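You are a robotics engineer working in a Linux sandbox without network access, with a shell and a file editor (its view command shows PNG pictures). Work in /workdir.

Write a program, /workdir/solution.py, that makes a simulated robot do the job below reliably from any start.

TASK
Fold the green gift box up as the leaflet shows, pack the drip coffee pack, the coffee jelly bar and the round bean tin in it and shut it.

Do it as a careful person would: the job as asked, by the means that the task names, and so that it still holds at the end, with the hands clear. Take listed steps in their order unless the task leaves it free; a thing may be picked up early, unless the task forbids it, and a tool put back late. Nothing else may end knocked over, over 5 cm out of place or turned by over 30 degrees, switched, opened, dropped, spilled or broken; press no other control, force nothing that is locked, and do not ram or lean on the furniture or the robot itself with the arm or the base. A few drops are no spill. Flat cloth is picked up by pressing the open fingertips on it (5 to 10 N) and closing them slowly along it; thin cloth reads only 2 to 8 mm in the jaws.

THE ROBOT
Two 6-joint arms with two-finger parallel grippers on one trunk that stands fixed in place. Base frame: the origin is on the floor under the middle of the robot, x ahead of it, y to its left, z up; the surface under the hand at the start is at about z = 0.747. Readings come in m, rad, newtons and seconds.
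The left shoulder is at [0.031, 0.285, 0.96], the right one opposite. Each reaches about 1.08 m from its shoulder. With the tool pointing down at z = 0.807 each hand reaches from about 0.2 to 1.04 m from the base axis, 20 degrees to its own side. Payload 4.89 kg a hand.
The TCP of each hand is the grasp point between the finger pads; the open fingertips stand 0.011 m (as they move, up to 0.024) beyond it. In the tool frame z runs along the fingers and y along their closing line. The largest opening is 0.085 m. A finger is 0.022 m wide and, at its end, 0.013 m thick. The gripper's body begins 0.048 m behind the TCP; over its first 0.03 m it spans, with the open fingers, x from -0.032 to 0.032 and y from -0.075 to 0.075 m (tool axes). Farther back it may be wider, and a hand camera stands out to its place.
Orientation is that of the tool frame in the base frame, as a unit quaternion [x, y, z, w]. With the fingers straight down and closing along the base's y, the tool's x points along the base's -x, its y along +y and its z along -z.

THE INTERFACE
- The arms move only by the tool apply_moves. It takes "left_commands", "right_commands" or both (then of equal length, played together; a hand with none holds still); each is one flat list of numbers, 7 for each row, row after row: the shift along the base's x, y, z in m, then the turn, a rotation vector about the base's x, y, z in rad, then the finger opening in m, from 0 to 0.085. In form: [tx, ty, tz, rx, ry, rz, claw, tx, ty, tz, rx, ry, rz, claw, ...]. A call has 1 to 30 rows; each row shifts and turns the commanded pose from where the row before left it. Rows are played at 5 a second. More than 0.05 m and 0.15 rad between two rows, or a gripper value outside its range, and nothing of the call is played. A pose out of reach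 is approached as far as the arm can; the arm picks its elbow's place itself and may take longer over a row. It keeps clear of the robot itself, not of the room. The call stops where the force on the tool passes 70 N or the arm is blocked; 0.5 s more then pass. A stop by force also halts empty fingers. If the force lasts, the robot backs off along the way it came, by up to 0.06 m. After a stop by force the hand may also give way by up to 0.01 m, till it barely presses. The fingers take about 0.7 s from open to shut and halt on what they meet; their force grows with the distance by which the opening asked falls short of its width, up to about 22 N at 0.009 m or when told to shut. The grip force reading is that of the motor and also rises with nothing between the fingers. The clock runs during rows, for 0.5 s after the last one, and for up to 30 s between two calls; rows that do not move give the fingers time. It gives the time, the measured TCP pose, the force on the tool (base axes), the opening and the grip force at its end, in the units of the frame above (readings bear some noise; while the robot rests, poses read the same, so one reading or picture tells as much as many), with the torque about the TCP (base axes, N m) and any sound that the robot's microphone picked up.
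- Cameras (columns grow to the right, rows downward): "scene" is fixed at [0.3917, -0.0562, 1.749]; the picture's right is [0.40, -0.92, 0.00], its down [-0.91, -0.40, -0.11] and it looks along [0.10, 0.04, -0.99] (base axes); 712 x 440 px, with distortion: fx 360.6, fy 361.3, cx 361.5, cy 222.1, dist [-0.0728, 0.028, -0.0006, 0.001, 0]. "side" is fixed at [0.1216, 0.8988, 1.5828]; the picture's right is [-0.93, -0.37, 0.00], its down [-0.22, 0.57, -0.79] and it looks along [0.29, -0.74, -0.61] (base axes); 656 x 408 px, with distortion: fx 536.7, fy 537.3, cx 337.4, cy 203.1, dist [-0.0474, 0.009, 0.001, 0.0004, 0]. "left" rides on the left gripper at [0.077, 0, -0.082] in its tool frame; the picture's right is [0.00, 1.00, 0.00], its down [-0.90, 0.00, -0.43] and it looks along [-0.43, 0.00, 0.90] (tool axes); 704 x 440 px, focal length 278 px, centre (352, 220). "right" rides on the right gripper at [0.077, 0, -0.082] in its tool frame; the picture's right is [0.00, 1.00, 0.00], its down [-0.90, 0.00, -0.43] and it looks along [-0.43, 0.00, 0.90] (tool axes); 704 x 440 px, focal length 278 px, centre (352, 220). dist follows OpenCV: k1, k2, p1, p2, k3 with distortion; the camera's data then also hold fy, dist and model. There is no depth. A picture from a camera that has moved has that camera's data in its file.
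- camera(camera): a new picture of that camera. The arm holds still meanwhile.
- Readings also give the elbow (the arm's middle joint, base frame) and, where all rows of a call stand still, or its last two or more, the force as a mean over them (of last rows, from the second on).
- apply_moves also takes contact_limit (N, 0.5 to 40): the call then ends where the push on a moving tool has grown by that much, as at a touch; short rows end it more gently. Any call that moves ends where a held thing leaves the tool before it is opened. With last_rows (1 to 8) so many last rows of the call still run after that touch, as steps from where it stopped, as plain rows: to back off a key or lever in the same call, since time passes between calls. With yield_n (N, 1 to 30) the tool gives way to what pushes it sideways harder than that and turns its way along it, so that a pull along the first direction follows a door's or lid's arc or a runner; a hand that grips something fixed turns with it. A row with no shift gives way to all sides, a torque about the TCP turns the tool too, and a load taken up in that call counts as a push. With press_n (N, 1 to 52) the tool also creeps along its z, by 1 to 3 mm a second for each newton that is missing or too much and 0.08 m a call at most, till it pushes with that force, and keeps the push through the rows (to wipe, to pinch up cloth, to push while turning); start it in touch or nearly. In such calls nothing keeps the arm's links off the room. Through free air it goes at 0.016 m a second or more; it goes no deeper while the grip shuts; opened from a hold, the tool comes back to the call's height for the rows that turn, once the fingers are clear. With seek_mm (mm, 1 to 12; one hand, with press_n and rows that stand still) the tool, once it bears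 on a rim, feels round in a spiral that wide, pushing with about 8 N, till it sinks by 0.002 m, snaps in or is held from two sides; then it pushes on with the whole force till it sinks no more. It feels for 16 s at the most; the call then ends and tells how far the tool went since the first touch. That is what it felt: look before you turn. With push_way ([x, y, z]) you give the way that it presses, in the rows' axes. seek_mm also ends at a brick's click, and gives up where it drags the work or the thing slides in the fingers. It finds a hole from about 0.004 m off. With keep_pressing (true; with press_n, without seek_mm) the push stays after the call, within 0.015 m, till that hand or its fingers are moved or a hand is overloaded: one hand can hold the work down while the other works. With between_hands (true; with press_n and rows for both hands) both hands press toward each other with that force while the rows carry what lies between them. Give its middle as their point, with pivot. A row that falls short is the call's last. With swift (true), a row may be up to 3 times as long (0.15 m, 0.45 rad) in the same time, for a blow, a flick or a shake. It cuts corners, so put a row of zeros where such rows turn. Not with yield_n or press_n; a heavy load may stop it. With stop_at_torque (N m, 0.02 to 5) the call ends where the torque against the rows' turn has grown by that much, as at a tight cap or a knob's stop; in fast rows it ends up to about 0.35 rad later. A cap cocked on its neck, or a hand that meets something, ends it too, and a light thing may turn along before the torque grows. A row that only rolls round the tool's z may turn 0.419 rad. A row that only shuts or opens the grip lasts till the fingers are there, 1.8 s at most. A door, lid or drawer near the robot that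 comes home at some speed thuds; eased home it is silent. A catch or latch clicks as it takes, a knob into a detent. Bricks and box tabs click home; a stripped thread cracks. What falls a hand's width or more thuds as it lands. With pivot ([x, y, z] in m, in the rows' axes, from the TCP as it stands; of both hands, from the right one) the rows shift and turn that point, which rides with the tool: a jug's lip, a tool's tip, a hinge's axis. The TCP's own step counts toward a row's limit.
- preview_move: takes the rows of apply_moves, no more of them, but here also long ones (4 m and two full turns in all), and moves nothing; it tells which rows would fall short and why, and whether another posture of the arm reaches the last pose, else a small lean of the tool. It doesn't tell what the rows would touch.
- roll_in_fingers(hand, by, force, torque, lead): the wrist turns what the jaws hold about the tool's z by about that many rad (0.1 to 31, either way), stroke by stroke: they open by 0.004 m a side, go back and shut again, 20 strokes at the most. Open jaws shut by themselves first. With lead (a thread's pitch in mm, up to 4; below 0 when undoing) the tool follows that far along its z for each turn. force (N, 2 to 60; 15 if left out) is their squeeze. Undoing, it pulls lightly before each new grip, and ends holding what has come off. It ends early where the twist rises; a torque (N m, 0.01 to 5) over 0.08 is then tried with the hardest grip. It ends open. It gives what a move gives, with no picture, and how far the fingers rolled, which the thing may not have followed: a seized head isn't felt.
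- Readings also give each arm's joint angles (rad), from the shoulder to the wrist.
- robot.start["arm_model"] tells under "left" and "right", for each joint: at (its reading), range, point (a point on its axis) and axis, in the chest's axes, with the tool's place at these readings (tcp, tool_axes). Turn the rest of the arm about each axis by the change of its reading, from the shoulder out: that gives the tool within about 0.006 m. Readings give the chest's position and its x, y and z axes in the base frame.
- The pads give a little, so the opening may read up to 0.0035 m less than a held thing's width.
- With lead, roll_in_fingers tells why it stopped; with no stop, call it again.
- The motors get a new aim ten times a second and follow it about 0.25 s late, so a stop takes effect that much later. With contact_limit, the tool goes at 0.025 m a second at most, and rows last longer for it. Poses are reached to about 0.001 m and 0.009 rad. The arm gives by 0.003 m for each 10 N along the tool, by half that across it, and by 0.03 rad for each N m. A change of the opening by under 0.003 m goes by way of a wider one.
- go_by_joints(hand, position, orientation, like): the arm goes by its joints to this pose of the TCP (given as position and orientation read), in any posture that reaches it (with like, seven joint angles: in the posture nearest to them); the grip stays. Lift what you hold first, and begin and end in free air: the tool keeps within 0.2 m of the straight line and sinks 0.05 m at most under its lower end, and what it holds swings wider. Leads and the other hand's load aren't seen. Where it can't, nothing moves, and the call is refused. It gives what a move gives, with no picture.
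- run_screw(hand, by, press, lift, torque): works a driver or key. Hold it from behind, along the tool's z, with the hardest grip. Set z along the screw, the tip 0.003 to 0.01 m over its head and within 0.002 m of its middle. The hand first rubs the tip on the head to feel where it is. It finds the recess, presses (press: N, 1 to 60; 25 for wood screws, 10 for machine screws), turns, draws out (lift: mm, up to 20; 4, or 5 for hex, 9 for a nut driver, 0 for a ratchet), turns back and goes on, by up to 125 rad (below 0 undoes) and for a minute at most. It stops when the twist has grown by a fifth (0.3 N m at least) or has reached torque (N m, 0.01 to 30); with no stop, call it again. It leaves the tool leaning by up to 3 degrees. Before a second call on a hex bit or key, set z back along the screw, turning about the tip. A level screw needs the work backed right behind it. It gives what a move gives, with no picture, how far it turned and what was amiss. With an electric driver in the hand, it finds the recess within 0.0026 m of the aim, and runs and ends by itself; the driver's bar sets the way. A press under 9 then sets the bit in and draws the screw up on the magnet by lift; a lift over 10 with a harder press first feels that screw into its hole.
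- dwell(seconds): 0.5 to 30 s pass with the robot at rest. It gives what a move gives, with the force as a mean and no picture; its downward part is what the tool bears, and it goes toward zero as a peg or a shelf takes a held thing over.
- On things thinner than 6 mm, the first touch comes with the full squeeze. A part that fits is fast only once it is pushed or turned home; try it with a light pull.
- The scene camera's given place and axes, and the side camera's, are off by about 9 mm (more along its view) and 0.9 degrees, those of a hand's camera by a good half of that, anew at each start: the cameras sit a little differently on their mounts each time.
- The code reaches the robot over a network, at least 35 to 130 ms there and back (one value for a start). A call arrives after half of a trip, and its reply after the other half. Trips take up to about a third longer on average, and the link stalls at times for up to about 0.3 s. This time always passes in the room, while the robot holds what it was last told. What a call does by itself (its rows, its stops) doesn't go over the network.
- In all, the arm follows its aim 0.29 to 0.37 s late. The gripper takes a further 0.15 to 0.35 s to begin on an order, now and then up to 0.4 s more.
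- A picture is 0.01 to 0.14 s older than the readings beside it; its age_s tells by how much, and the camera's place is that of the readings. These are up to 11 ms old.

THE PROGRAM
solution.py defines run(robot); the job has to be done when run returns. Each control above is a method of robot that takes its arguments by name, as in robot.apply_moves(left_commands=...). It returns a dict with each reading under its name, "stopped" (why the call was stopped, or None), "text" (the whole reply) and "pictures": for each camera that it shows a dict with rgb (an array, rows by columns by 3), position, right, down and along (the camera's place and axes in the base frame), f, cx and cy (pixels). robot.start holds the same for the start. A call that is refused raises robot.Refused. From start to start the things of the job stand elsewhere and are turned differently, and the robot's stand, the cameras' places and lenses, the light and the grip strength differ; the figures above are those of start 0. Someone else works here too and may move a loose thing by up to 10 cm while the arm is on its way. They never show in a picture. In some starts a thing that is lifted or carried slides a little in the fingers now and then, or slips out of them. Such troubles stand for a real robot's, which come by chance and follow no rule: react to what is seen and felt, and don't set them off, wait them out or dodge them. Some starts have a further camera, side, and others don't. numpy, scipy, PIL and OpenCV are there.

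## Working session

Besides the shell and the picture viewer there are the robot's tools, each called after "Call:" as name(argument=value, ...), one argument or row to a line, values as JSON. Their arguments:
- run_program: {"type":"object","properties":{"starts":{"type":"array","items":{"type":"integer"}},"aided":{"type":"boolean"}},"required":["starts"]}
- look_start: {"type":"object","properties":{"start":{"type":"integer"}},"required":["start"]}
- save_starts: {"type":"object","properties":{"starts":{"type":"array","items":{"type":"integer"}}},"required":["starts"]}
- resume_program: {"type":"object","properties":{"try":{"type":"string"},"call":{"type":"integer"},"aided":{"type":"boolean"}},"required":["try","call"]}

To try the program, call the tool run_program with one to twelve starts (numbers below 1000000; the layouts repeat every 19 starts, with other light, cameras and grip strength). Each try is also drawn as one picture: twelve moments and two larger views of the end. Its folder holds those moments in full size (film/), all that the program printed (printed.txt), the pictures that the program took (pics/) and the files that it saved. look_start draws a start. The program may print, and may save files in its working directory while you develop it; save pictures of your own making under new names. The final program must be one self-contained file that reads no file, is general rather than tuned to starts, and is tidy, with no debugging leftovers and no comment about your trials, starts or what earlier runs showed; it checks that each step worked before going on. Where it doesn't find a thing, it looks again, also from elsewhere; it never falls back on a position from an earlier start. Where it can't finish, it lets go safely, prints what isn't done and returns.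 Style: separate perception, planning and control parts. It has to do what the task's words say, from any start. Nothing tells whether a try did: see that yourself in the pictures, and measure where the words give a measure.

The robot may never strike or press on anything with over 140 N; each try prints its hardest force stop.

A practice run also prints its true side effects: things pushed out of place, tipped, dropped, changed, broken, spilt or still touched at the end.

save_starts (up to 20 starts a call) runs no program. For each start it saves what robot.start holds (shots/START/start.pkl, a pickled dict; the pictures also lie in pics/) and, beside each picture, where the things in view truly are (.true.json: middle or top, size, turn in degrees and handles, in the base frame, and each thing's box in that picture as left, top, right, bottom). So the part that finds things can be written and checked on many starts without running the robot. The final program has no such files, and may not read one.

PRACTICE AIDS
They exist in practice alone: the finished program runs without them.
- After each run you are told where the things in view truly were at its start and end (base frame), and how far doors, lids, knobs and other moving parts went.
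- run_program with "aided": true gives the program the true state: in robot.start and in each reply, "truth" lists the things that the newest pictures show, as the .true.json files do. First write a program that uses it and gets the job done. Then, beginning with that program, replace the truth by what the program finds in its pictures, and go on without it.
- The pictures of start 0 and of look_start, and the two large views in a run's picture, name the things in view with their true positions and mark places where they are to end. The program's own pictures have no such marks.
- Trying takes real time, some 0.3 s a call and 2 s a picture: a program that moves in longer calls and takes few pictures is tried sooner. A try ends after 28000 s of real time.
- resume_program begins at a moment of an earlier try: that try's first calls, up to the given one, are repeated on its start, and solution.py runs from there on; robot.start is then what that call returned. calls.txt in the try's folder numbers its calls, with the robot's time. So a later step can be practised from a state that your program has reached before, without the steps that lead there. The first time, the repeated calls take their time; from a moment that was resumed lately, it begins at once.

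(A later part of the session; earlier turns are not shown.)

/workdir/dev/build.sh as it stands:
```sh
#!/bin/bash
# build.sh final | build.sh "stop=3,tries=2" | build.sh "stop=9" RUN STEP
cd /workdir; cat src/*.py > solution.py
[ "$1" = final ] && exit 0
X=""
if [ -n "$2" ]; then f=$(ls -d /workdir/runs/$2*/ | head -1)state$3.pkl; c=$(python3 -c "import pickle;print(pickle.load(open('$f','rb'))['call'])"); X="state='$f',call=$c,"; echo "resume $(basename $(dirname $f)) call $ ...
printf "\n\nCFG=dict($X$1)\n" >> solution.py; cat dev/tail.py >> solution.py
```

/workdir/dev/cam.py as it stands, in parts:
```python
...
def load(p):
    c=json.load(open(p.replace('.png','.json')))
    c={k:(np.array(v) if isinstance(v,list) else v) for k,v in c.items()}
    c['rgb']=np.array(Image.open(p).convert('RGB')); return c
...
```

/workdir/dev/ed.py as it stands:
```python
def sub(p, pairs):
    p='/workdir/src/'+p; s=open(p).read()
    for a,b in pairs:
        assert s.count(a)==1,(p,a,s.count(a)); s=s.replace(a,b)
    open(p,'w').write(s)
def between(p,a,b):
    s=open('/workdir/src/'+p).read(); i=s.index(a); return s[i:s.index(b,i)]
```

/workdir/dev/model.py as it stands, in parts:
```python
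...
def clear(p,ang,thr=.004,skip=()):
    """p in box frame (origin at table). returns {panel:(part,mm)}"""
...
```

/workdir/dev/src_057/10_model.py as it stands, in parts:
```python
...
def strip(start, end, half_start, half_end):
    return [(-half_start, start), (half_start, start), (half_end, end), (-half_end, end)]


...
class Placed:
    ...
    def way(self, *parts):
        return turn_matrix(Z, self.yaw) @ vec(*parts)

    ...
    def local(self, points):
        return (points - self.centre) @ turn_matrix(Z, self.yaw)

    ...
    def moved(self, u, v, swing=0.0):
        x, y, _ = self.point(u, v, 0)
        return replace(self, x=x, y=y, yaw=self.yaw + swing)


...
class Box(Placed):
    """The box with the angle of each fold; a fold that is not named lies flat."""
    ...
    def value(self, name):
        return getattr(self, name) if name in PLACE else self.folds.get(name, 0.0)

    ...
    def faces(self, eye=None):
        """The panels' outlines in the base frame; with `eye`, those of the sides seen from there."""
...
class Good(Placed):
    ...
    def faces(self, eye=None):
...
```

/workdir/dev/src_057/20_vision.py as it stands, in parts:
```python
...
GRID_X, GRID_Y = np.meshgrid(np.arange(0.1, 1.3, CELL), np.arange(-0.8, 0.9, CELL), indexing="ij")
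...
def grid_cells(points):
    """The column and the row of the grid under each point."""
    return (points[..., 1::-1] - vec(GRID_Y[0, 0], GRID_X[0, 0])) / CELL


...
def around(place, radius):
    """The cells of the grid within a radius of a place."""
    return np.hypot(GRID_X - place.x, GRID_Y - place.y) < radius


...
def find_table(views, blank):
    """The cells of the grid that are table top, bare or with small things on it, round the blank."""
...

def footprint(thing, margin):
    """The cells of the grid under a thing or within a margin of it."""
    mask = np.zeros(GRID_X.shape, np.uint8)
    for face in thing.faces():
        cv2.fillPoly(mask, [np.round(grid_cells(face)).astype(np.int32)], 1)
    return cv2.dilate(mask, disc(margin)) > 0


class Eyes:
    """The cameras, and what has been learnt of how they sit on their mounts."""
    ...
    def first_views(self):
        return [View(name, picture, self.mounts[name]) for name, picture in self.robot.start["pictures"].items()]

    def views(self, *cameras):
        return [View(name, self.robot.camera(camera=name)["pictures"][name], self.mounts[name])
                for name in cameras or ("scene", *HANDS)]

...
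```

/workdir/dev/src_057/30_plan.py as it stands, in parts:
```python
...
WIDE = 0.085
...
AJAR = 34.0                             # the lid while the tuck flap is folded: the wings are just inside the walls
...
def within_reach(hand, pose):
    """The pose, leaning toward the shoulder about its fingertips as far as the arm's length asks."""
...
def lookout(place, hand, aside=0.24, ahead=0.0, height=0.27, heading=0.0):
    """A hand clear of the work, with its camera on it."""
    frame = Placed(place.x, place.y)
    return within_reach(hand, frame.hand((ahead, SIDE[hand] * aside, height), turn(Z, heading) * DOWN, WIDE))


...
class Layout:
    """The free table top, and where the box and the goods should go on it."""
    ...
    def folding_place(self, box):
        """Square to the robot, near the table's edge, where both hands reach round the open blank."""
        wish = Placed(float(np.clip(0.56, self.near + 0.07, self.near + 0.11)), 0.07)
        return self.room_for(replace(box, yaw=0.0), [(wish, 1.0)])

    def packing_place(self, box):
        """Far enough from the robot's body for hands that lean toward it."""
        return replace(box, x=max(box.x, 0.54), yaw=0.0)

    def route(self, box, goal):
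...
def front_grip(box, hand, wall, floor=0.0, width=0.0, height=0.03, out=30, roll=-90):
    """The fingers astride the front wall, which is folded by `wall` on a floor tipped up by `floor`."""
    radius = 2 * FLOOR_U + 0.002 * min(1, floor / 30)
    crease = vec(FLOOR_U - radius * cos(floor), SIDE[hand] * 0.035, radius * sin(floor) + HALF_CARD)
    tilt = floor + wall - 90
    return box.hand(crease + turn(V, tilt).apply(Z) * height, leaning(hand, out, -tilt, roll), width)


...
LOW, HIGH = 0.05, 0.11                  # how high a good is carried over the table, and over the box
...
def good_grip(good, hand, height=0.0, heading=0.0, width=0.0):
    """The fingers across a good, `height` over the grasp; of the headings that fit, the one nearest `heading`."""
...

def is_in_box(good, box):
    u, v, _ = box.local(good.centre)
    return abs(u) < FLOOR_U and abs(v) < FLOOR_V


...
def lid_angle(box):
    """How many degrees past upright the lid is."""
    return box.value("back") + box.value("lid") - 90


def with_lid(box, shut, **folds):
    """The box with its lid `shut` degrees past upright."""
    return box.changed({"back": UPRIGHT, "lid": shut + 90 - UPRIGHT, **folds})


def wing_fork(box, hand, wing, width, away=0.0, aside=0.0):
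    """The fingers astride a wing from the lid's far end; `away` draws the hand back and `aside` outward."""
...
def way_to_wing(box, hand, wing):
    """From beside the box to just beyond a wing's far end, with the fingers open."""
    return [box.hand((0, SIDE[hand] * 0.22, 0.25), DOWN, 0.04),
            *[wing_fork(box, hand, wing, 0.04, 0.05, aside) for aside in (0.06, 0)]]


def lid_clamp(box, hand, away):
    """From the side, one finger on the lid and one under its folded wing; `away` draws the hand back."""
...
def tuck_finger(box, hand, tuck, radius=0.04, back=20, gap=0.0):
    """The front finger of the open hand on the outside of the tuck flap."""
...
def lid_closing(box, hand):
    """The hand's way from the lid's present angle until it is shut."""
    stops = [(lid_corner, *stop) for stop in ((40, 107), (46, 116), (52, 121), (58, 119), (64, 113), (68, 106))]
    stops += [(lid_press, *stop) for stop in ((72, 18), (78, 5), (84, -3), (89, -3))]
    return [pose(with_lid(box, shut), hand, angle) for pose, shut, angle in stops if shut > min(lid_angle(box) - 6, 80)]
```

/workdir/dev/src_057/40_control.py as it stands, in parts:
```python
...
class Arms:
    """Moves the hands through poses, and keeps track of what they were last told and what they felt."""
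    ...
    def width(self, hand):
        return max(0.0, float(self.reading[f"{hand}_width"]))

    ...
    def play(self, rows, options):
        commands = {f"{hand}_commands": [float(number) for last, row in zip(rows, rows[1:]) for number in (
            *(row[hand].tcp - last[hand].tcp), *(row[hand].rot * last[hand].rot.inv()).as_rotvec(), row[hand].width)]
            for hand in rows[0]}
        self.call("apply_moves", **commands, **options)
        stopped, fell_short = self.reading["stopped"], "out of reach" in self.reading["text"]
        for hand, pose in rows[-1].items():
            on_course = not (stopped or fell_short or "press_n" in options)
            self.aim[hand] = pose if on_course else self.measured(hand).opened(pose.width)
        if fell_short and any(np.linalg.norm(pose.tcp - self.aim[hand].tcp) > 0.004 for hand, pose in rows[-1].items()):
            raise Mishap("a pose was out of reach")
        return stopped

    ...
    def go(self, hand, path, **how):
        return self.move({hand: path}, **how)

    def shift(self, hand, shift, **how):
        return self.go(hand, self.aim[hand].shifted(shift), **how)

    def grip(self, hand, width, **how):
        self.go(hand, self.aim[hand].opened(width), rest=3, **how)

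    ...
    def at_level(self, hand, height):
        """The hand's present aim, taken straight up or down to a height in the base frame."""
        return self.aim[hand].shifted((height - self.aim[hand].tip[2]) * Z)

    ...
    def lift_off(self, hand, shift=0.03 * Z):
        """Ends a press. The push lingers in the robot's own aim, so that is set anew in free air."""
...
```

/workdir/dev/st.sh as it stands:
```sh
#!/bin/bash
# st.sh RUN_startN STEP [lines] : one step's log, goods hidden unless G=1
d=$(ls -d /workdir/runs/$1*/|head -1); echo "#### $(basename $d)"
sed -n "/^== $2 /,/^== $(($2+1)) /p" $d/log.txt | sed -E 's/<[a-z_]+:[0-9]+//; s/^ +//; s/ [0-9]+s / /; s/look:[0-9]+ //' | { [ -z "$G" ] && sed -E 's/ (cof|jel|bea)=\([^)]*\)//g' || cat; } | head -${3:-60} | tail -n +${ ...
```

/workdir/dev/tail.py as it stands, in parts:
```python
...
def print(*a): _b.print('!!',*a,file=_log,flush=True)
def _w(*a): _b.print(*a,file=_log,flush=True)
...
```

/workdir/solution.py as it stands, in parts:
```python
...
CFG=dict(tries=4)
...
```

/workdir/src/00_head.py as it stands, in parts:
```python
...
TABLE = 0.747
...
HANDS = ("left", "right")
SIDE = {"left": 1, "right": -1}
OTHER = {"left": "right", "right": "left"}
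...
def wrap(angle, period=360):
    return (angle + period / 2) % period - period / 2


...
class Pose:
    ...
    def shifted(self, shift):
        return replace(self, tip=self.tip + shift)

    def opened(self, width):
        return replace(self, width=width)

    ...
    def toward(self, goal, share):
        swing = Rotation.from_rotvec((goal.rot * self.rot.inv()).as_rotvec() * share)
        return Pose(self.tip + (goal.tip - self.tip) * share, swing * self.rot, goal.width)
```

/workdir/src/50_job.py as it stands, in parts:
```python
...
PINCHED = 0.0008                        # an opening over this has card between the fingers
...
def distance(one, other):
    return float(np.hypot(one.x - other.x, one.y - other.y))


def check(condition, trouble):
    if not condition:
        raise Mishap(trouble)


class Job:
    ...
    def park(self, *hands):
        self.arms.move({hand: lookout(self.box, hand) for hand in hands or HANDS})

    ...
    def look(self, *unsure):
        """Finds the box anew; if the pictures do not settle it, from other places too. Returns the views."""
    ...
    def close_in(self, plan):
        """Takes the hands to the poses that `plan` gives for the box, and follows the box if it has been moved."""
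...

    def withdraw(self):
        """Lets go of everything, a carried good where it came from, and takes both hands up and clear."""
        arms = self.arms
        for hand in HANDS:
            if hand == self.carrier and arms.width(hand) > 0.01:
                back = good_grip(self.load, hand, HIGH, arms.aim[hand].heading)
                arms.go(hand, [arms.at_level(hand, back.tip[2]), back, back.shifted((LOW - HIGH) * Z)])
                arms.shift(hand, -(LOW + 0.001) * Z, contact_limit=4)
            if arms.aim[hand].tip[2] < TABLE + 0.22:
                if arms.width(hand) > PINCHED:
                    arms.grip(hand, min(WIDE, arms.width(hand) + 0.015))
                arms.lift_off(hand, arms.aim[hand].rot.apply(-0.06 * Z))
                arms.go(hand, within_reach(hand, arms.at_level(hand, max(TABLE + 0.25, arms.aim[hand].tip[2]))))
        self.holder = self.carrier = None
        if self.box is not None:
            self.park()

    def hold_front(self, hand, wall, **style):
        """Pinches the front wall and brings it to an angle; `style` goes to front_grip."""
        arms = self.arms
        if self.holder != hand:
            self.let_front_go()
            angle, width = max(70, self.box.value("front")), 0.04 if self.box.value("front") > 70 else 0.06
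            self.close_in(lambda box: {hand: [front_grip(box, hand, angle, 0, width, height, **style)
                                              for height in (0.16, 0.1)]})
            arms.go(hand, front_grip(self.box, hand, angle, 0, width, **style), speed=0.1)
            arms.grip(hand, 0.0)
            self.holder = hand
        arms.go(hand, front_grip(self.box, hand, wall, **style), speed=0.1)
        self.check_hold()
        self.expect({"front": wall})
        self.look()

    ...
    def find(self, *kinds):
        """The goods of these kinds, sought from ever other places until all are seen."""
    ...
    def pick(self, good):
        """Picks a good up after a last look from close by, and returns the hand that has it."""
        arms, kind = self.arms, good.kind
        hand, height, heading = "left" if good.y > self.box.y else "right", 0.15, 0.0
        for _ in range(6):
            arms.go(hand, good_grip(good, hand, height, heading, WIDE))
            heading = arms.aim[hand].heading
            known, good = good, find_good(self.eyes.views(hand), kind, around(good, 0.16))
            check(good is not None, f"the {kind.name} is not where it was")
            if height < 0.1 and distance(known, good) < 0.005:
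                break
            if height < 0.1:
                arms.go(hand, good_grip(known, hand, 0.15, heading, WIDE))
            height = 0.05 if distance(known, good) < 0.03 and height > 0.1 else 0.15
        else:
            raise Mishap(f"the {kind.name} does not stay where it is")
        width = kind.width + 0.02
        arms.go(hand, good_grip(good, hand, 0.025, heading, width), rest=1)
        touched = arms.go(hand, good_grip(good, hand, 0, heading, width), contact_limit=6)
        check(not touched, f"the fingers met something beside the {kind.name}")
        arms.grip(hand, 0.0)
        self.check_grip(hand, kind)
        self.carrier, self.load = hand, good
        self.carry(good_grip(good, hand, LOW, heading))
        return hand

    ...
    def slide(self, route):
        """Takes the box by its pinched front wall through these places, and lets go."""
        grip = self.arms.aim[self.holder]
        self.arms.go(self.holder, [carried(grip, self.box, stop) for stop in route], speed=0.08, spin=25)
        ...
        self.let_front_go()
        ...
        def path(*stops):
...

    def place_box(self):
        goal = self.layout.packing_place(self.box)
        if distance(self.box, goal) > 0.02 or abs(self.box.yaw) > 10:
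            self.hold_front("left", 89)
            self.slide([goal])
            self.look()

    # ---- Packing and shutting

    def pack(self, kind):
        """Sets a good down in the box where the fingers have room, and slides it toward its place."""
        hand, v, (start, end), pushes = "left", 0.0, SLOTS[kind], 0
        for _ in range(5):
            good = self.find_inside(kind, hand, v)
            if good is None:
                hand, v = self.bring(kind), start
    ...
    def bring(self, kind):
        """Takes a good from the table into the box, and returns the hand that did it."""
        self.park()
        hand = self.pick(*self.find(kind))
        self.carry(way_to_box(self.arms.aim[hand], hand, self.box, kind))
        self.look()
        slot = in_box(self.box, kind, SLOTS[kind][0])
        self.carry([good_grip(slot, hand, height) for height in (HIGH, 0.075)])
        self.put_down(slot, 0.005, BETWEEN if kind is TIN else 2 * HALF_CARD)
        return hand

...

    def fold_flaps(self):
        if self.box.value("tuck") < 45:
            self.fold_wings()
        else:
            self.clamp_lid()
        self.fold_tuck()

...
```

```bash
cd /workdir
cat > dev/e1.py <<'EOF'
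rb=arms.robot.r
def prev(hand,poses):
    last=arms.aim[hand]; c=[]
    for p in poses:
        c+=[*map(float,p.tcp-last.tcp),*map(float,(p.rot*last.rot.inv()).as_rotvec()),p.width]; last=p
    t=rb.preview_move(**{hand+'_commands':c})['text']
    return ' '.join(re.findall(r'row \d+: [a-z \']+; short by [\d.]+ m and [\d.]+',t)).replace("the arm would meet the robot's ",'').replace('short by ','') or ('ok' if 'short' not in t else t[:200])
for y,yaw in ((0.062,2),(0.04,-6),(0.09,6),(0.0,0),(0.13,0)):
  for x in (0.50,0.52,0.532,0.55,0.565):
    box=with_lid(replace(job.box,x=x,y=y,yaw=yaw),0); aj=with_lid(box,AJAR); out=[]
    for hand in HANDS:
        P=way_to_wing(box,hand,0)+[wing_fork(box,hand,w,0.005) for w in (0,50,100)]+[wing_fork(with_lid(box,s),hand,93,0) for s in (20,40,59,33)]+[wing_fork(aj,hand,93,0.03,0.055,0.09)]
        if hand=='left': P+=[lid_clamp(aj,hand,a) for a in (0.13,0.06,0,0.12)]
        else: P+=[tuck_finger(aj,hand,0,gap=0.04).shifted(aj.way(0,-0.13,0.02))]+[tuck_finger(aj,hand,t,back=25 if t>100 else 20) for t in (0,50,90,135)]+lid_closing(aj,hand)[::3]
        out.append(prev(hand,P+[lookout(box,hand)]))
    _w('PV',x,y,yaw,*out)
EOF
dev/build.sh "exp='e1'" 058_start151 15; G=1 W=150 dev/st.sh 058_start145 12 40 | grep -E -B3 -A1 "Trouble" ; G=1 W=150 dev/st.sh 058_start145 13 40 | grep -E -B3 "Trouble"; grep -B3 Trouble runs/058_start134/log.txt | cut -c1-150
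```

```text
resume 058_start151 call 431
  313 481s pick:1238<bring:1499 L[-1,0,0]w72.4 cof=(712,413,11,-180,0)
  314 482s pick:1239<bring:1499 L[0,0,0]w72.4 
  315 485s pick:1241<bring:1499 L[1,0,-1]w0.1 
!! Trouble: the drip coffee pack is not in the fingers.
--
  376 556s carry:1251<pick:1244 L[0,0,0]w31.9 jel=(779,294,17,-13,7)
  377 557s carry:1251<bring:1500 L[0,1,1]w0.0 jel=(779,296,10,-12,0)
   >> stopped in row 3 (left hand): the held thing left the tool; the commanded pose is now the measured one
!! Trouble: stopped in row 3 (left hand): the held thing left the tool.
```

Call:
resume_program(
  try="058_start151",
  call=431,
  aided=true,
)

```text
start 151: the program ran to its end; ended at 664 s after 50 calls; force stops 0; side effects: none; picture: runs/059_start151/film.png
truly, at the start (base frame, m): green gift box middle [0.549, 0.041, 0.748], turned -150.0 degrees; drip coffee pack middle [0.638, 0.278, 0.758], turned 162.0 degrees; green gift box inside top [0.551, 0.038, 0.749], turned -150.0 degrees; coffee jelly bar middle [0.491, 0.367, 0.757], turned 136.0 degrees; round bean tin middle [0.599, -0.309, 0.758], turned 116.0 degrees; green gift box right lid wing middle [0.546, -0.164, 0.748], turned to 0.0 degrees (shut 90.0, open 0.0); green gift box right back ear middle [0.495, -0.09, 0.748], turned to 0.0 degrees (shut 90.0, open 0.0); green gift box lid middle [0.637, -0.109, 0.748], turned to -0.0 degrees (shut 90.0, open 0.0); green gift box back wall middle [0.593, -0.034, 0.748], turned to -0.0 degrees (shut 90.0, open 0.0); green gift box tuck flap middle [0.68, -0.181, 0.748], turned to -0.0 degrees (shut 90.0, open 0.0); green gift box right outer wall middle [0.443, -0.021, 0.748], turned to -0.0 degrees (shut 90.0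, open 0.0); green gift box right wall top middle [0.413, -0.038, 0.748], turned to -0.0 degrees (shut 90.0, open 0.0); green gift box right inner wall middle [0.384, -0.056, 0.748], turned to -0.0 degrees (shut 90.0, open 0.0); green gift box left lid wing middle [0.73, -0.056, 0.748], turned to 0.0 degrees (shut 90.0, open 0.0); green gift box left back ear middle [0.69, 0.024, 0.748], turned to 0.0 degrees (shut 90.0, open 0.0); green gift box right front ear middle [0.407, 0.058, 0.748], turned to -0.0 degrees (shut 90.0, open 0.0)
truly, at the end (base frame, m): green gift box middle [0.535, 0.062, 0.748], turned -88.0 degrees; drip coffee pack middle [0.537, 0.111, 0.76], turned -178.0 degrees; green gift box inside top [0.539, 0.062, 0.749], turned -88.0 degrees; coffee jelly bar middle [0.494, 0.347, 0.757], turned 179.0 degrees; round bean tin middle [0.53, 0.051, 0.76], turned 117.0 degrees; green gift box left lid wing middle [0.593, 0.17, 0.868], turned to 0.1 degrees (shut 90.0, open 0.0); green gift box right lid wing middle [0.601, -0.043, 0.868], turned to -1.0 degrees (shut 90.0, open 0.0); green gift box tuck flap middle [0.601, 0.064, 0.95], turned to 0.2 degrees (shut 90.0, open 0.0); green gift box left wall top middle [0.531, 0.15, 0.812], turned to 87.4 degrees (shut 90.0, open 0.0); green gift box right wall top middle [0.538, -0.027, 0.812], turned to 88.3 degrees (shut 90.0, open 0.0); green gift box left outer wall middle [0.531, 0.153, 0.78], turned to 89.6 degrees (shut 90.0, open 0.0); green gift box left inner wall middle [0.531, 0.148, 0.781], turned to 92.4 degrees (shut 90.0, open 0.0); green gift box left back ear middle [0.564, 0.151, 0.78], turned to 89.5 degrees (shut 90.0, open 0.0); green gift box left front ear middle [0.5, 0.149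, 0.779], turned to 89.5 degrees (shut 90.0, open 0.0); green gift box lid middle [0.597, 0.064, 0.867], turned to 0.1 degrees (shut 90.0, open 0.0); green gift box right outer wall middle [0.538, -0.029, 0.78], turned to 89.6 degrees (shut 90.0, open 0.0)
truly, parts that move: green gift box right lid wing turns from 90 (shut) to 0 (open) degrees: 0 at the start, -8.1 to 0.1 on the way, -1 at the end; green gift box right back ear turns from 90 (shut) to 0 (open) degrees: 0 at the start, 0 to 140.1 on the way, 89.5 at the end; green gift box lid turns from 90 (shut) to 0 (open) degrees: -0 at the start, -7 to 0.4 on the way, 0.1 at the end; green gift box back wall turns from 90 (shut) to 0 (open) degrees: -0 at the start, -0 to 136 on the way, 86.9 at the end; green gift box tuck flap turns from 90 (shut) to 0 (open) degrees: -0 at the start, -0 to 0.2 on the way, 0.2 at the end; green gift box right outer wall turns from 90 (shut) to 0 (open) degrees: -0 at the start, -0.5 to 90.4 on the way, 89.6 at the end; green gift box right wall top turns from 90 (shut) to 0 (open) degrees: -0 at the start, -0.1 to 103.7 on the way, 88.3 at the end; green gift box right inner wall turns from 90 (shut) to 0 (open) degrees: -0 at the start, -0.1 to 92 on the way, 91.9 at the end
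```

```bash
cd /workdir; grep -E "^PV|CRASH|Error" runs/059*/log.txt | cut -c1-230; grep -B4 -A12 Trouble runs/058_start145/log.txt | cut -c1-150 | grep -v -E "LOOK|withdraw"; sed -n '/^  307 /,/^  326 /p' runs/058_start134/log.txt | cut -c1-130 | grep -v -E "LOOK|withdraw"
```

```text
PV 0.5 0.062 2 row 9: body; 0.005 m and 0.052 ok
PV 0.52 0.062 2 row 12: body; 0.008 m and 1.082 ok
PV 0.532 0.062 2 row 12: body; 0.006 m and 0.838 ok
PV 0.55 0.062 2 ok ok
PV 0.565 0.062 2 ok ok
PV 0.5 0.04 -6 row 9: body; 0.004 m and 0.035 ok
PV 0.52 0.04 -6 ok ok
PV 0.532 0.04 -6 ok ok
PV 0.55 0.04 -6 ok ok
PV 0.565 0.04 -6 ok ok
PV 0.5 0.09 6 row 9: body; 0.006 m and 0.052 ok
PV 0.52 0.09 6 row 12: body; 0.009 m and 1.344 ok
PV 0.532 0.09 6 row 12: body; 0.009 m and 1.222 ok
PV 0.55 0.09 6 row 12: body; 0.006 m and 0.925 ok
PV 0.565 0.09 6 ok ok
PV 0.5 0.0 0 row 9: body; 0.004 m and 0.035 ok
PV 0.52 0.0 0 ok ok
PV 0.532 0.0 0 ok ok
PV 0.55 0.0 0 ok ok
PV 0.565 0.0 0 ok ok
PV 0.5 0.13 0 row 9: body; 0.006 m and 0.052 ok
PV 0.52 0.13 0 row 12: body; 0.011 m and 1.536 ok
PV 0.532 0.13 0 row 12: body; 0.01 m and 1.396 ok
PV 0.55 0.13 0 row 12: body; 0.007 m and 0.977 ok
PV 0.565 0.13 0 ok ok
  45 57s pick:1241<clear_table:1276 L[-1,0,0]w31.9 
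  46 58s carry:1251<pick:1244 L[0,-1,0]w31.9 jel=(854,253,59,98,0)
  47 60s carry:1251<clear_table:1276 L[0,-1,0]w0.0 jel=(855,256,10,106,0)
   >> stopped in row 8 (left hand): the held thing left the tool; the commanded pose is now the measured one
!! Trouble: stopped in row 8 (left hand): the held thing left the tool.
GOOD 57 coffee (764,385,0) q0.96 e(2.0,-1.1,0)
GOOD 57 jelly (854,255,101) q0.81 e(-0.8,-1.2,-5)
GOOD 57 bean (707,-393,5) q0.61 e(0.9,3.1,0)
  58 70s pick:1226<clear_table:1276 L[0,1,-1]w85.6 
GOOD 59 jelly (855,254,-74) q0.93 e(0.3,-1.5,-0)
  60 72s pick:1226<clear_table:1276 L[-1,-1,0]w85.6 
GOOD 61 jelly (855,254,-74) q0.95 e(0.3,-1.5,-0)
```

```bash
cd /workdir; python3 - <<'EOF'
import json,glob,pickle,sys
exec(''.join(open(f).read() for f in sorted(glob.glob('/workdir/src/*.py'))))
class R: pass
for n in range(19):
    T=[t for f in glob.glob(f'/workdir/shots/{n}/pics/*.true.json') for t in json.load(open(f))['things']]
    L={(tuple(np.round(t['centre'],2)),tuple(np.round(t.get('size',[0]),2))) for t in T if t['name']=='leaflet'}
    st=pickle.load(open(f'/workdir/shots/{n}/start.pkl','rb')); r=R(); r.start=st; views=Eyes(r).first_views()
    t=[t for t in T if t['name']=='green gift box'][0]; blank=Box(*t['centre'][:2],wrap(t['yaw']+90))
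    lay=Layout(find_table(views,blank),blank); g=lay.folding_place(blank)
    band=lay.blocked[:,np.abs(GRID_Y[0]-0.07)<0.15].mean(axis=1)>0.2; far=GRID_X[np.argmax(band&(GRID_X[:,0]>lay.near+0.2)),0]
    print(n,f'near {lay.near:.2f} fold x {g.x:.3f} y {g.y:.3f} blocked from {far:.2f}',[(tuple(map(float,c)),tuple(map(float,s))) for c,s in L if abs(c[1]-0.07)<0.3][:1])
EOF
```

```text
0 near 0.31 fold x 0.420 y 0.070 blocked from 0.77 []
1 near 0.50 fold x 0.585 y 0.070 blocked from 0.97 []
2 near 0.45 fold x 0.555 y 0.070 blocked from 0.93 []
3 near 0.51 fold x 0.595 y 0.070 blocked from 0.96 []
4 near 0.44 fold x 0.550 y 0.070 blocked from 0.90 []
5 near 0.55 fold x 0.640 y 0.070 blocked from 1.03 []
6 near 0.55 fold x 0.640 y 0.070 blocked from 1.00 []
7 near 0.55 fold x 0.640 y 0.070 blocked from 1.02 []
8 near 0.49 fold x 0.575 y 0.070 blocked from 0.97 []
9 near 0.55 fold x 0.640 y 0.070 blocked from 1.02 []
10 near 0.55 fold x 0.635 y 0.070 blocked from 1.02 []
11 near 0.40 fold x 0.510 y 0.070 blocked from 0.85 []
12 near 0.50 fold x 0.590 y 0.070 blocked from 0.97 []
13 near 0.54 fold x 0.630 y 0.070 blocked from 1.02 []
14 near 0.54 fold x 0.630 y 0.070 blocked from 1.01 []
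15 near 0.41 fold x 0.520 y 0.070 blocked from 0.88 []
16 near 0.45 fold x 0.555 y 0.070 blocked from 0.92 []
17 near 0.46 fold x 0.560 y 0.070 blocked from 0.93 []
18 near 0.40 fold x 0.505 y 0.070 blocked from 0.87 []
```

```bash
cd /workdir; python3 - <<'EOF'
import sys; sys.path.insert(0,'dev')
from ed import *
sub('20_vision.py',[
('''def footprint(thing, margin):
    """The cells of the grid under a thing or within a margin of it."""
    mask = np.zeros(GRID_X.shape, np.uint8)
    for face in thing.faces():
        cv2.fillPoly(mask, [np.round(grid_cells(face)).astype(np.int32)], 1)
''','''def footprint(thing, margin, taller_than=0.0):
    """The cells of the grid under a thing, or under its taller parts alone, or within a margin of these."""
    mask = np.zeros(GRID_X.shape, np.uint8)
    for face in thing.faces():
        if face[:, 2].max() > TABLE + taller_than:
            cv2.fillPoly(mask, [np.round(grid_cells(face)).astype(np.int32)], 1)
''')])
sub('30_plan.py',[
('''        """Far enough from the robot's body for hands that lean toward it."""
        return replace(box, x=max(box.x, 0.54), yaw=0.0)
''','''        """Between the hands, and far enough from the robot's body for them to lean toward it."""
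        return replace(box, x=max(box.x, 0.6), y=float(np.clip(box.y, 0.03, 0.11)), yaw=0.0)
'''),
('''def is_in_box(good, box):
''','''def has_room(good, box, radius=0.08):
    """Whether the open hand can come down on a good without meeting what stands up of the box."""
    return not (around(good, radius) & footprint(box, 0, taller_than=0.02)).any()


def away_from(good, box):
    """The box, slid sideways until the hand has room to spare round the good."""
    step = -0.01 * np.sign(box.local(good.centre)[1] or 1)
    while not has_room(good, box, 0.095):
        box = box.moved(0, step)
    return box


def is_in_box(good, box):
''')])
sub('50_job.py',[
(between('50_job.py','    def withdraw(self):','    def hold_front'),
'''    def withdraw(self):
        """Lets go of everything, a carried good where it came from, and takes both hands up and clear.
        A move that fails does not keep the next from being tried."""
        arms = self.arms
        for hand in HANDS:
            if hand == self.carrier and arms.width(hand) > 0.01:
                with suppress(Mishap):
                    back = good_grip(self.load, hand, HIGH, arms.aim[hand].heading)
                    arms.go(hand, [arms.at_level(hand, back.tip[2]), back, back.shifted((LOW - HIGH) * Z)])
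                    arms.shift(hand, -(LOW + 0.001) * Z, contact_limit=4)
            if arms.aim[hand].tip[2] < TABLE + 0.22:
                with suppress(Mishap):
                    if arms.width(hand) > PINCHED:
                        arms.grip(hand, min(WIDE, arms.width(hand) + 0.015))
                    arms.lift_off(hand, arms.aim[hand].rot.apply(-0.06 * Z))
                with suppress(Mishap):
                    arms.go(hand, within_reach(hand, arms.at_level(hand, max(TABLE + 0.25, arms.aim[hand].tip[2]))))
        self.holder = self.carrier = None
        if self.box is not None:
            self.park()

'''),
('''            self.close_in(lambda box: {hand: [front_grip(box, hand, angle, 0, width, height, **style)
                                              for height in (0.16, 0.1)]})
''','''            self.close_in(lambda box: {hand: [front_grip(box, hand, angle, 0, width, **{**style, "height": height})
                                              for height in (0.16, 0.1)]})
'''),
('''            check(good is not None, f"the {kind.name} is not where it was")
''','''            check(good is not None, f"the {kind.name} is not where it was")
            check(has_room(good, self.box, 0.07), f"the {kind.name} lies too near the box")
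'''),
(between('50_job.py','    def place_box(self):','    # ---- Packing and shutting'),
'''    def place_box(self):
        goal = self.layout.packing_place(self.box)
        if distance(self.box, goal) > 0.015 or abs(self.box.yaw) > 8:
            self.move_box(goal)

    def move_box(self, goal):
        """Slides the folded box by the top of its front wall, above any goods in it."""
        self.hold_front("left", 89, height=0.042)
        self.slide([goal])
        self.look()
        check(distance(self.box, goal) < 0.02, "the box did not arrive")

'''),
('''        hand = self.pick(*self.find(kind))
''','''        good, = self.find(kind)
        if not has_room(good, self.box):
            self.move_box(away_from(good, self.box))
            good, = self.find(kind)
        hand = self.pick(good)
'''),
('''    def fold_flaps(self):
        if self.box''','''    def fold_flaps(self):
        if lid_angle(self.box) < 15:
            self.place_box()
        if self.box'''),
])
EOF
cat >> dev/tail.py <<'EOF'
if 'drop' in CFG:
    # drop={'coffee':v,'jelly':v,'bean':v} or a seed: lets go of each good once, when it passes |v| on the last leg
    _pl=Arms.play; _dropped=set(); _run0=run
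    def _play(s,rows,options):
        f=_sys._getframe(2); job=f.f_back.f_locals.get('self') if f.f_code.co_name=='go' else None
        if isinstance(job,Job) and job.carrier and f.f_back.f_code.co_name=='carry' and job.box.value('left inner')>70:
            h=job.carrier; k=job.load.kind; n=k.name.split()[-2]; vs=[job.box.local(r[h].tip)[1]*SIDE[h] for r in rows]
            D=CFG['drop']
            at=D.get(n) if isinstance(D,dict) else np.random.default_rng(int(abs(job.load.x)*1e5)+D).uniform(0.04,0.17)
            if at is not None and n not in _dropped and vs[0]>0.19 and vs[-1]<0.05:
                _dropped.add(n); i=next(i for i,v in enumerate(vs) if v<at); _w('DROP',n,round(at,3),'row',i,round(vs[i],3))
                sh=job.box.way(0,SIDE[h]*(at-vs[i]),0)
                rows=[{h:(r[h].shifted(sh) if 0<j<len(rows)-1 else r[h]).opened(k.width+0.012 if j>=i else 0.0)} if j else r for j,r in enumerate(rows)]
                rows=[rows[0],{h:rows[0][h].toward(rows[1][h],0.5).opened(0.0)}]+rows[1:-1]+[{h:rows[-2][h].toward(rows[-1][h],0.5)},rows[-1]]
                _pl(s,rows,options); s.grip(h,0.0); job.eyes.views('scene',OTHER[h]); return None
        return _pl(s,rows,options)
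    Arms.play=_play
EOF
dev/build.sh "tries=4,drop=dict(coffee=0.12,jelly=0.11,bean=0.12)" 058_start160 11; python3 -c "import solution"
```

```text
resume 058_start160 call 319
```

Call:
resume_program(
  try="058_start160",
  call=319,
  aided=true,
)

```text
start 160: the program ran to its end; ended at 964 s after 360 calls; force stops 0; side effects: none; picture: runs/060_start160/film.png
truly, at the start (base frame, m): green gift box middle [0.707, 0.159, 0.748], turned -61.0 degrees; drip coffee pack middle [0.71, 0.468, 0.758], turned -36.0 degrees; green gift box inside top [0.71, 0.161, 0.749], turned -61.0 degrees; coffee jelly bar middle [0.882, 0.33, 0.759], turned -61.0 degrees; round bean tin middle [0.702, -0.23, 0.758], turned -28.0 degrees; green gift box right front ear middle [0.687, 0.018, 0.748], turned to -0.0 degrees (shut 90.0, open 0.0); green gift box front wall middle [0.63, 0.116, 0.748], turned to 0.0 degrees (shut 90.0, open 0.0); green gift box right outer wall middle [0.767, 0.052, 0.748], turned to -0.0 degrees (shut 90.0, open 0.0); green gift box right wall top middle [0.784, 0.022, 0.748], turned to -0.0 degrees (shut 90.0, open 0.0); green gift box left inner wall middle [0.613, 0.326, 0.748], turned to -0.0 degrees (shut 90.0, open 0.0); green gift box right inner wall middle [0.8, -0.007, 0.748], turned to -0.0 degrees (shut 90.0, open 0.0); green gift box left wall top middle [0.63, 0.296, 0.748], turned to -0.0 degrees (shut 90.0, open 0.0); green gift box left back ear middle [0.726, 0.3, 0.748], turned to 0.0 degrees (shut 90.0, open 0.0); green gift box left outer wall middle [0.646, 0.267, 0.748], turned to 0.0 degrees (shut 90.0, open 0.0); green gift box left lid wing middle [0.808, 0.339, 0.748], turned to 0.0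 degrees (shut 90.0, open 0.0); green gift box left front ear middle [0.576, 0.216, 0.748], turned to 0.0 degrees (shut 90.0, open 0.0)
truly, at the end (base frame, m): green gift box middle [0.6, 0.047, 0.748], turned -95.0 degrees; drip coffee pack middle [0.607, 0.096, 0.76], turned -6.0 degrees; green gift box inside top [0.604, 0.047, 0.749], turned -95.0 degrees; coffee jelly bar middle [0.596, -0.013, 0.759], turned -6.0 degrees; round bean tin middle [0.601, 0.04, 0.76], turned -32.0 degrees; green gift box left wall top middle [0.609, 0.136, 0.812], turned to 89.1 degrees (shut 90.0, open 0.0); green gift box right wall top middle [0.592, -0.041, 0.812], turned to 89.0 degrees (shut 90.0, open 0.0); green gift box left lid wing middle [0.609, 0.13, 0.789], turned to 89.0 degrees (shut 90.0, open 0.0); green gift box right lid wing middle [0.593, -0.035, 0.789], turned to 89.0 degrees (shut 90.0, open 0.0); green gift box left outer wall middle [0.609, 0.138, 0.78], turned to 89.6 degrees (shut 90.0, open 0.0); green gift box right outer wall middle [0.592, -0.043, 0.78], turned to 89.6 degrees (shut 90.0, open 0.0); green gift box right back ear middle [0.623, -0.044, 0.779], turned to 89.5 degrees (shut 90.0, open 0.0); green gift box left inner wall middle [0.608, 0.133, 0.781], turned to 90.2 degrees (shut 90.0, open 0.0); green gift box left front ear middle [0.577, 0.139, 0.779], turned to 89.5 degrees (shut 90.0, open 0.0); green gift box right inner wall middle [0.592, -0.038, 0.781], turned to 90.3 degrees (shut 90.0, open 0.0); green gift box left back ear middle [0.64, 0.133, 0.779], turned to 89.5 degrees (shut 90.0, open 0.0)
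truly, parts that move: green gift box right front ear turns from 90 (shut) to 0 (open) degrees: -0 at the start, -0 to 136.6 on the way, 89.5 at the end; green gift box front wall turns from 90 (shut) to 0 (open) degrees: 0 at the start, -24.2 to 136.6 on the way, 89.6 at the end; green gift box right outer wall turns from 90 (shut) to 0 (open) degrees: -0 at the start, -0.5 to 91.3 on the way, 89.6 at the end; green gift box right wall top turns from 90 (shut) to 0 (open) degrees: -0 at the start, -0.5 to 103.3 on the way, 89 at the end; green gift box left inner wall turns from 90 (shut) to 0 (open) degrees: -0 at the start, -0 to 93.9 on the way, 90.2 at the end; green gift box right inner wall turns from 90 (shut) to 0 (open) degrees: -0 at the start, -0 to 93.6 on the way, 90.3 at the end; green gift box left wall top turns from 90 (shut) to 0 (open) degrees: -0 at the start, -0 to 102.7 on the way, 89.1 at the end; green gift box left back ear turns from 90 (shut) to 0 (open) degrees: 0 at the start, 0 to 138.4 on the way, 89.5 at the end
END
```

```bash
cd /workdir; cat > dev/dr.sh <<'EOF'
#!/bin/bash
# dr.sh RUN : drops, troubles and goods' moves
for d in /workdir/runs/$1*/; do echo "#### $(basename $d)"; python3 - $d <<'PY'
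import sys,re
on=False
for l in open(sys.argv[1]+'log.txt'):
    l=l.strip()
    if l.startswith('== '):
        on=on or l.split()[1] in('11','12'); 
        if on: print('==',l.split()[1],end=' ')
    elif not on: continue
    elif l.startswith(('!!','DROP','Trace')) or 'Error' in l: print('\n'+l[:90],end=' ')
    elif l.startswith('GOOD'):
        m=re.search(r'q([\d.]+) e\(([-\d.]+),([-\d.]+),([-\d.]+)',l)
        if not m: print(f'[{l.split()[1]} no {l.split()[2][:3]}]',end=' ')
        elif float(m[1])<0.45 or max(abs(float(m[2])),abs(float(m[3])))>4 or abs(float(m[4]))>6: print('['+l[5:]+']',end=' ')
    elif re.match(r'\d+ \d+s',l):
        g=[x for x in re.findall(r'(?:cof|jel|bea)=\([^)]*\)',l) if int(x.split(',')[2])<58]
        if g and not 'slide' in l: print(l.split()[0],l.split()[2].split(':')[0] if ':' in l.split()[2] else '',*g,end='; ')
        elif 'slide' in l and ' y=' in l: print('SLIDE',*re.findall(r' ([xy]=-?\d+)',l),end='; ')
print()
PY
done
EOF
chmod +x dev/dr.sh; dev/dr.sh 060
```

```text
#### 060_start160
== 11 == 12 320 find_inside cof=(710,468,11,-36,0) jel=(843,476,10,0,0) bea=(699,-275,11,-27,0); [323 no cof] [331 coffee (714,466,-35) q0.91 e(4.2,-2.1,1)] 
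DROP coffee 0.12 row 3 0.115 340 carry cof=(595,184,11,2,0); 
!! Trouble: the drip coffee pack is not in the fingers. [354 no cof] SLIDE y=-17; 383 pick cof=(607,215,11,2,0); 385 pick cof=(620,247,11,2,0); 399 put_down cof=(606,-4,13,0,0); 409 push cof=(606,32,13,0,0); == 13 [419 no jel] 430 pick jel=(843,474,10,0,0); 
DROP jelly 0.11 row 4 0.082 436 carry jel=(596,93,10,3,0); 
!! Trouble: the coffee jelly bar is not in the fingers. [450 no jel] 460 hold_front cof=(610,31,13,-1,0); 461 hold_front cof=(609,33,14,-1,0); SLIDE x=607 y=-106; 490 put_down jel=(609,-128,12,0,0); 500 push jel=(609,-166,12,0,0); [505 jelly (611,-166,1) q0.39 e(2.3,-0.5,1)] == 14 [510 no bea] 520 hold_front cof=(609,-58,13,-1,0); 521 hold_front cof=(607,-57,14,-1,0); SLIDE y=-37; [536 bean (692,-276,4) q0.47 e(-7.0,-0.6,0)] 
DROP bean 0.12 row 3 0.115 549 carry bea=(600,-162,11,-25,0); 
!! Trouble: the round bean tin is not in the fingers. [563 no bea] 573 hold_front cof=(610,12,13,-1,0); SLIDE y=43; 597 carry bea=(600,-150,11,-25,0); 
!! Trouble: stopped in row 2 (right hand): the held thing left the tool. [608 no bea] 626 put_down bea=(611,36,24,-25,0); 627 put_down bea=(611,36,13,-27,0); == 15 641 fold_wings cof=(602,91,13,0,0) jel=(605,-18,12,0,0) bea=(603,35,13,-26,0); 643 fold_wings cof=(606,93,13,0,0) jel=(607,-16,12,-1,0) bea=(606,36,13,-27,0); 645 fold_wings cof=(608,92,13,-1,0) bea=(608,36,13,-27,0); 654 clamp_lid cof=(611,94,14,-2,0) jel=(609,-15,12,-3,0) bea=(610,38,14,-29,0); 655 fold_wings cof=(610,94,13,-4,0) jel=(604,-15,12,-4,0) bea=(606,38,13,-31,0); 657 fold_wings jel=(602,-14,12,-5,0); 662 fold_tuck cof=(609,94,13,-6,0) jel=(600,-14,12,-6,0) bea=(604,38,13,-32,0); == 16 671 shut_lid cof=(607,96,13,-6,0) jel=(596,-13,12,-6,0) bea=(601,40,13,-32,0); == end 
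```

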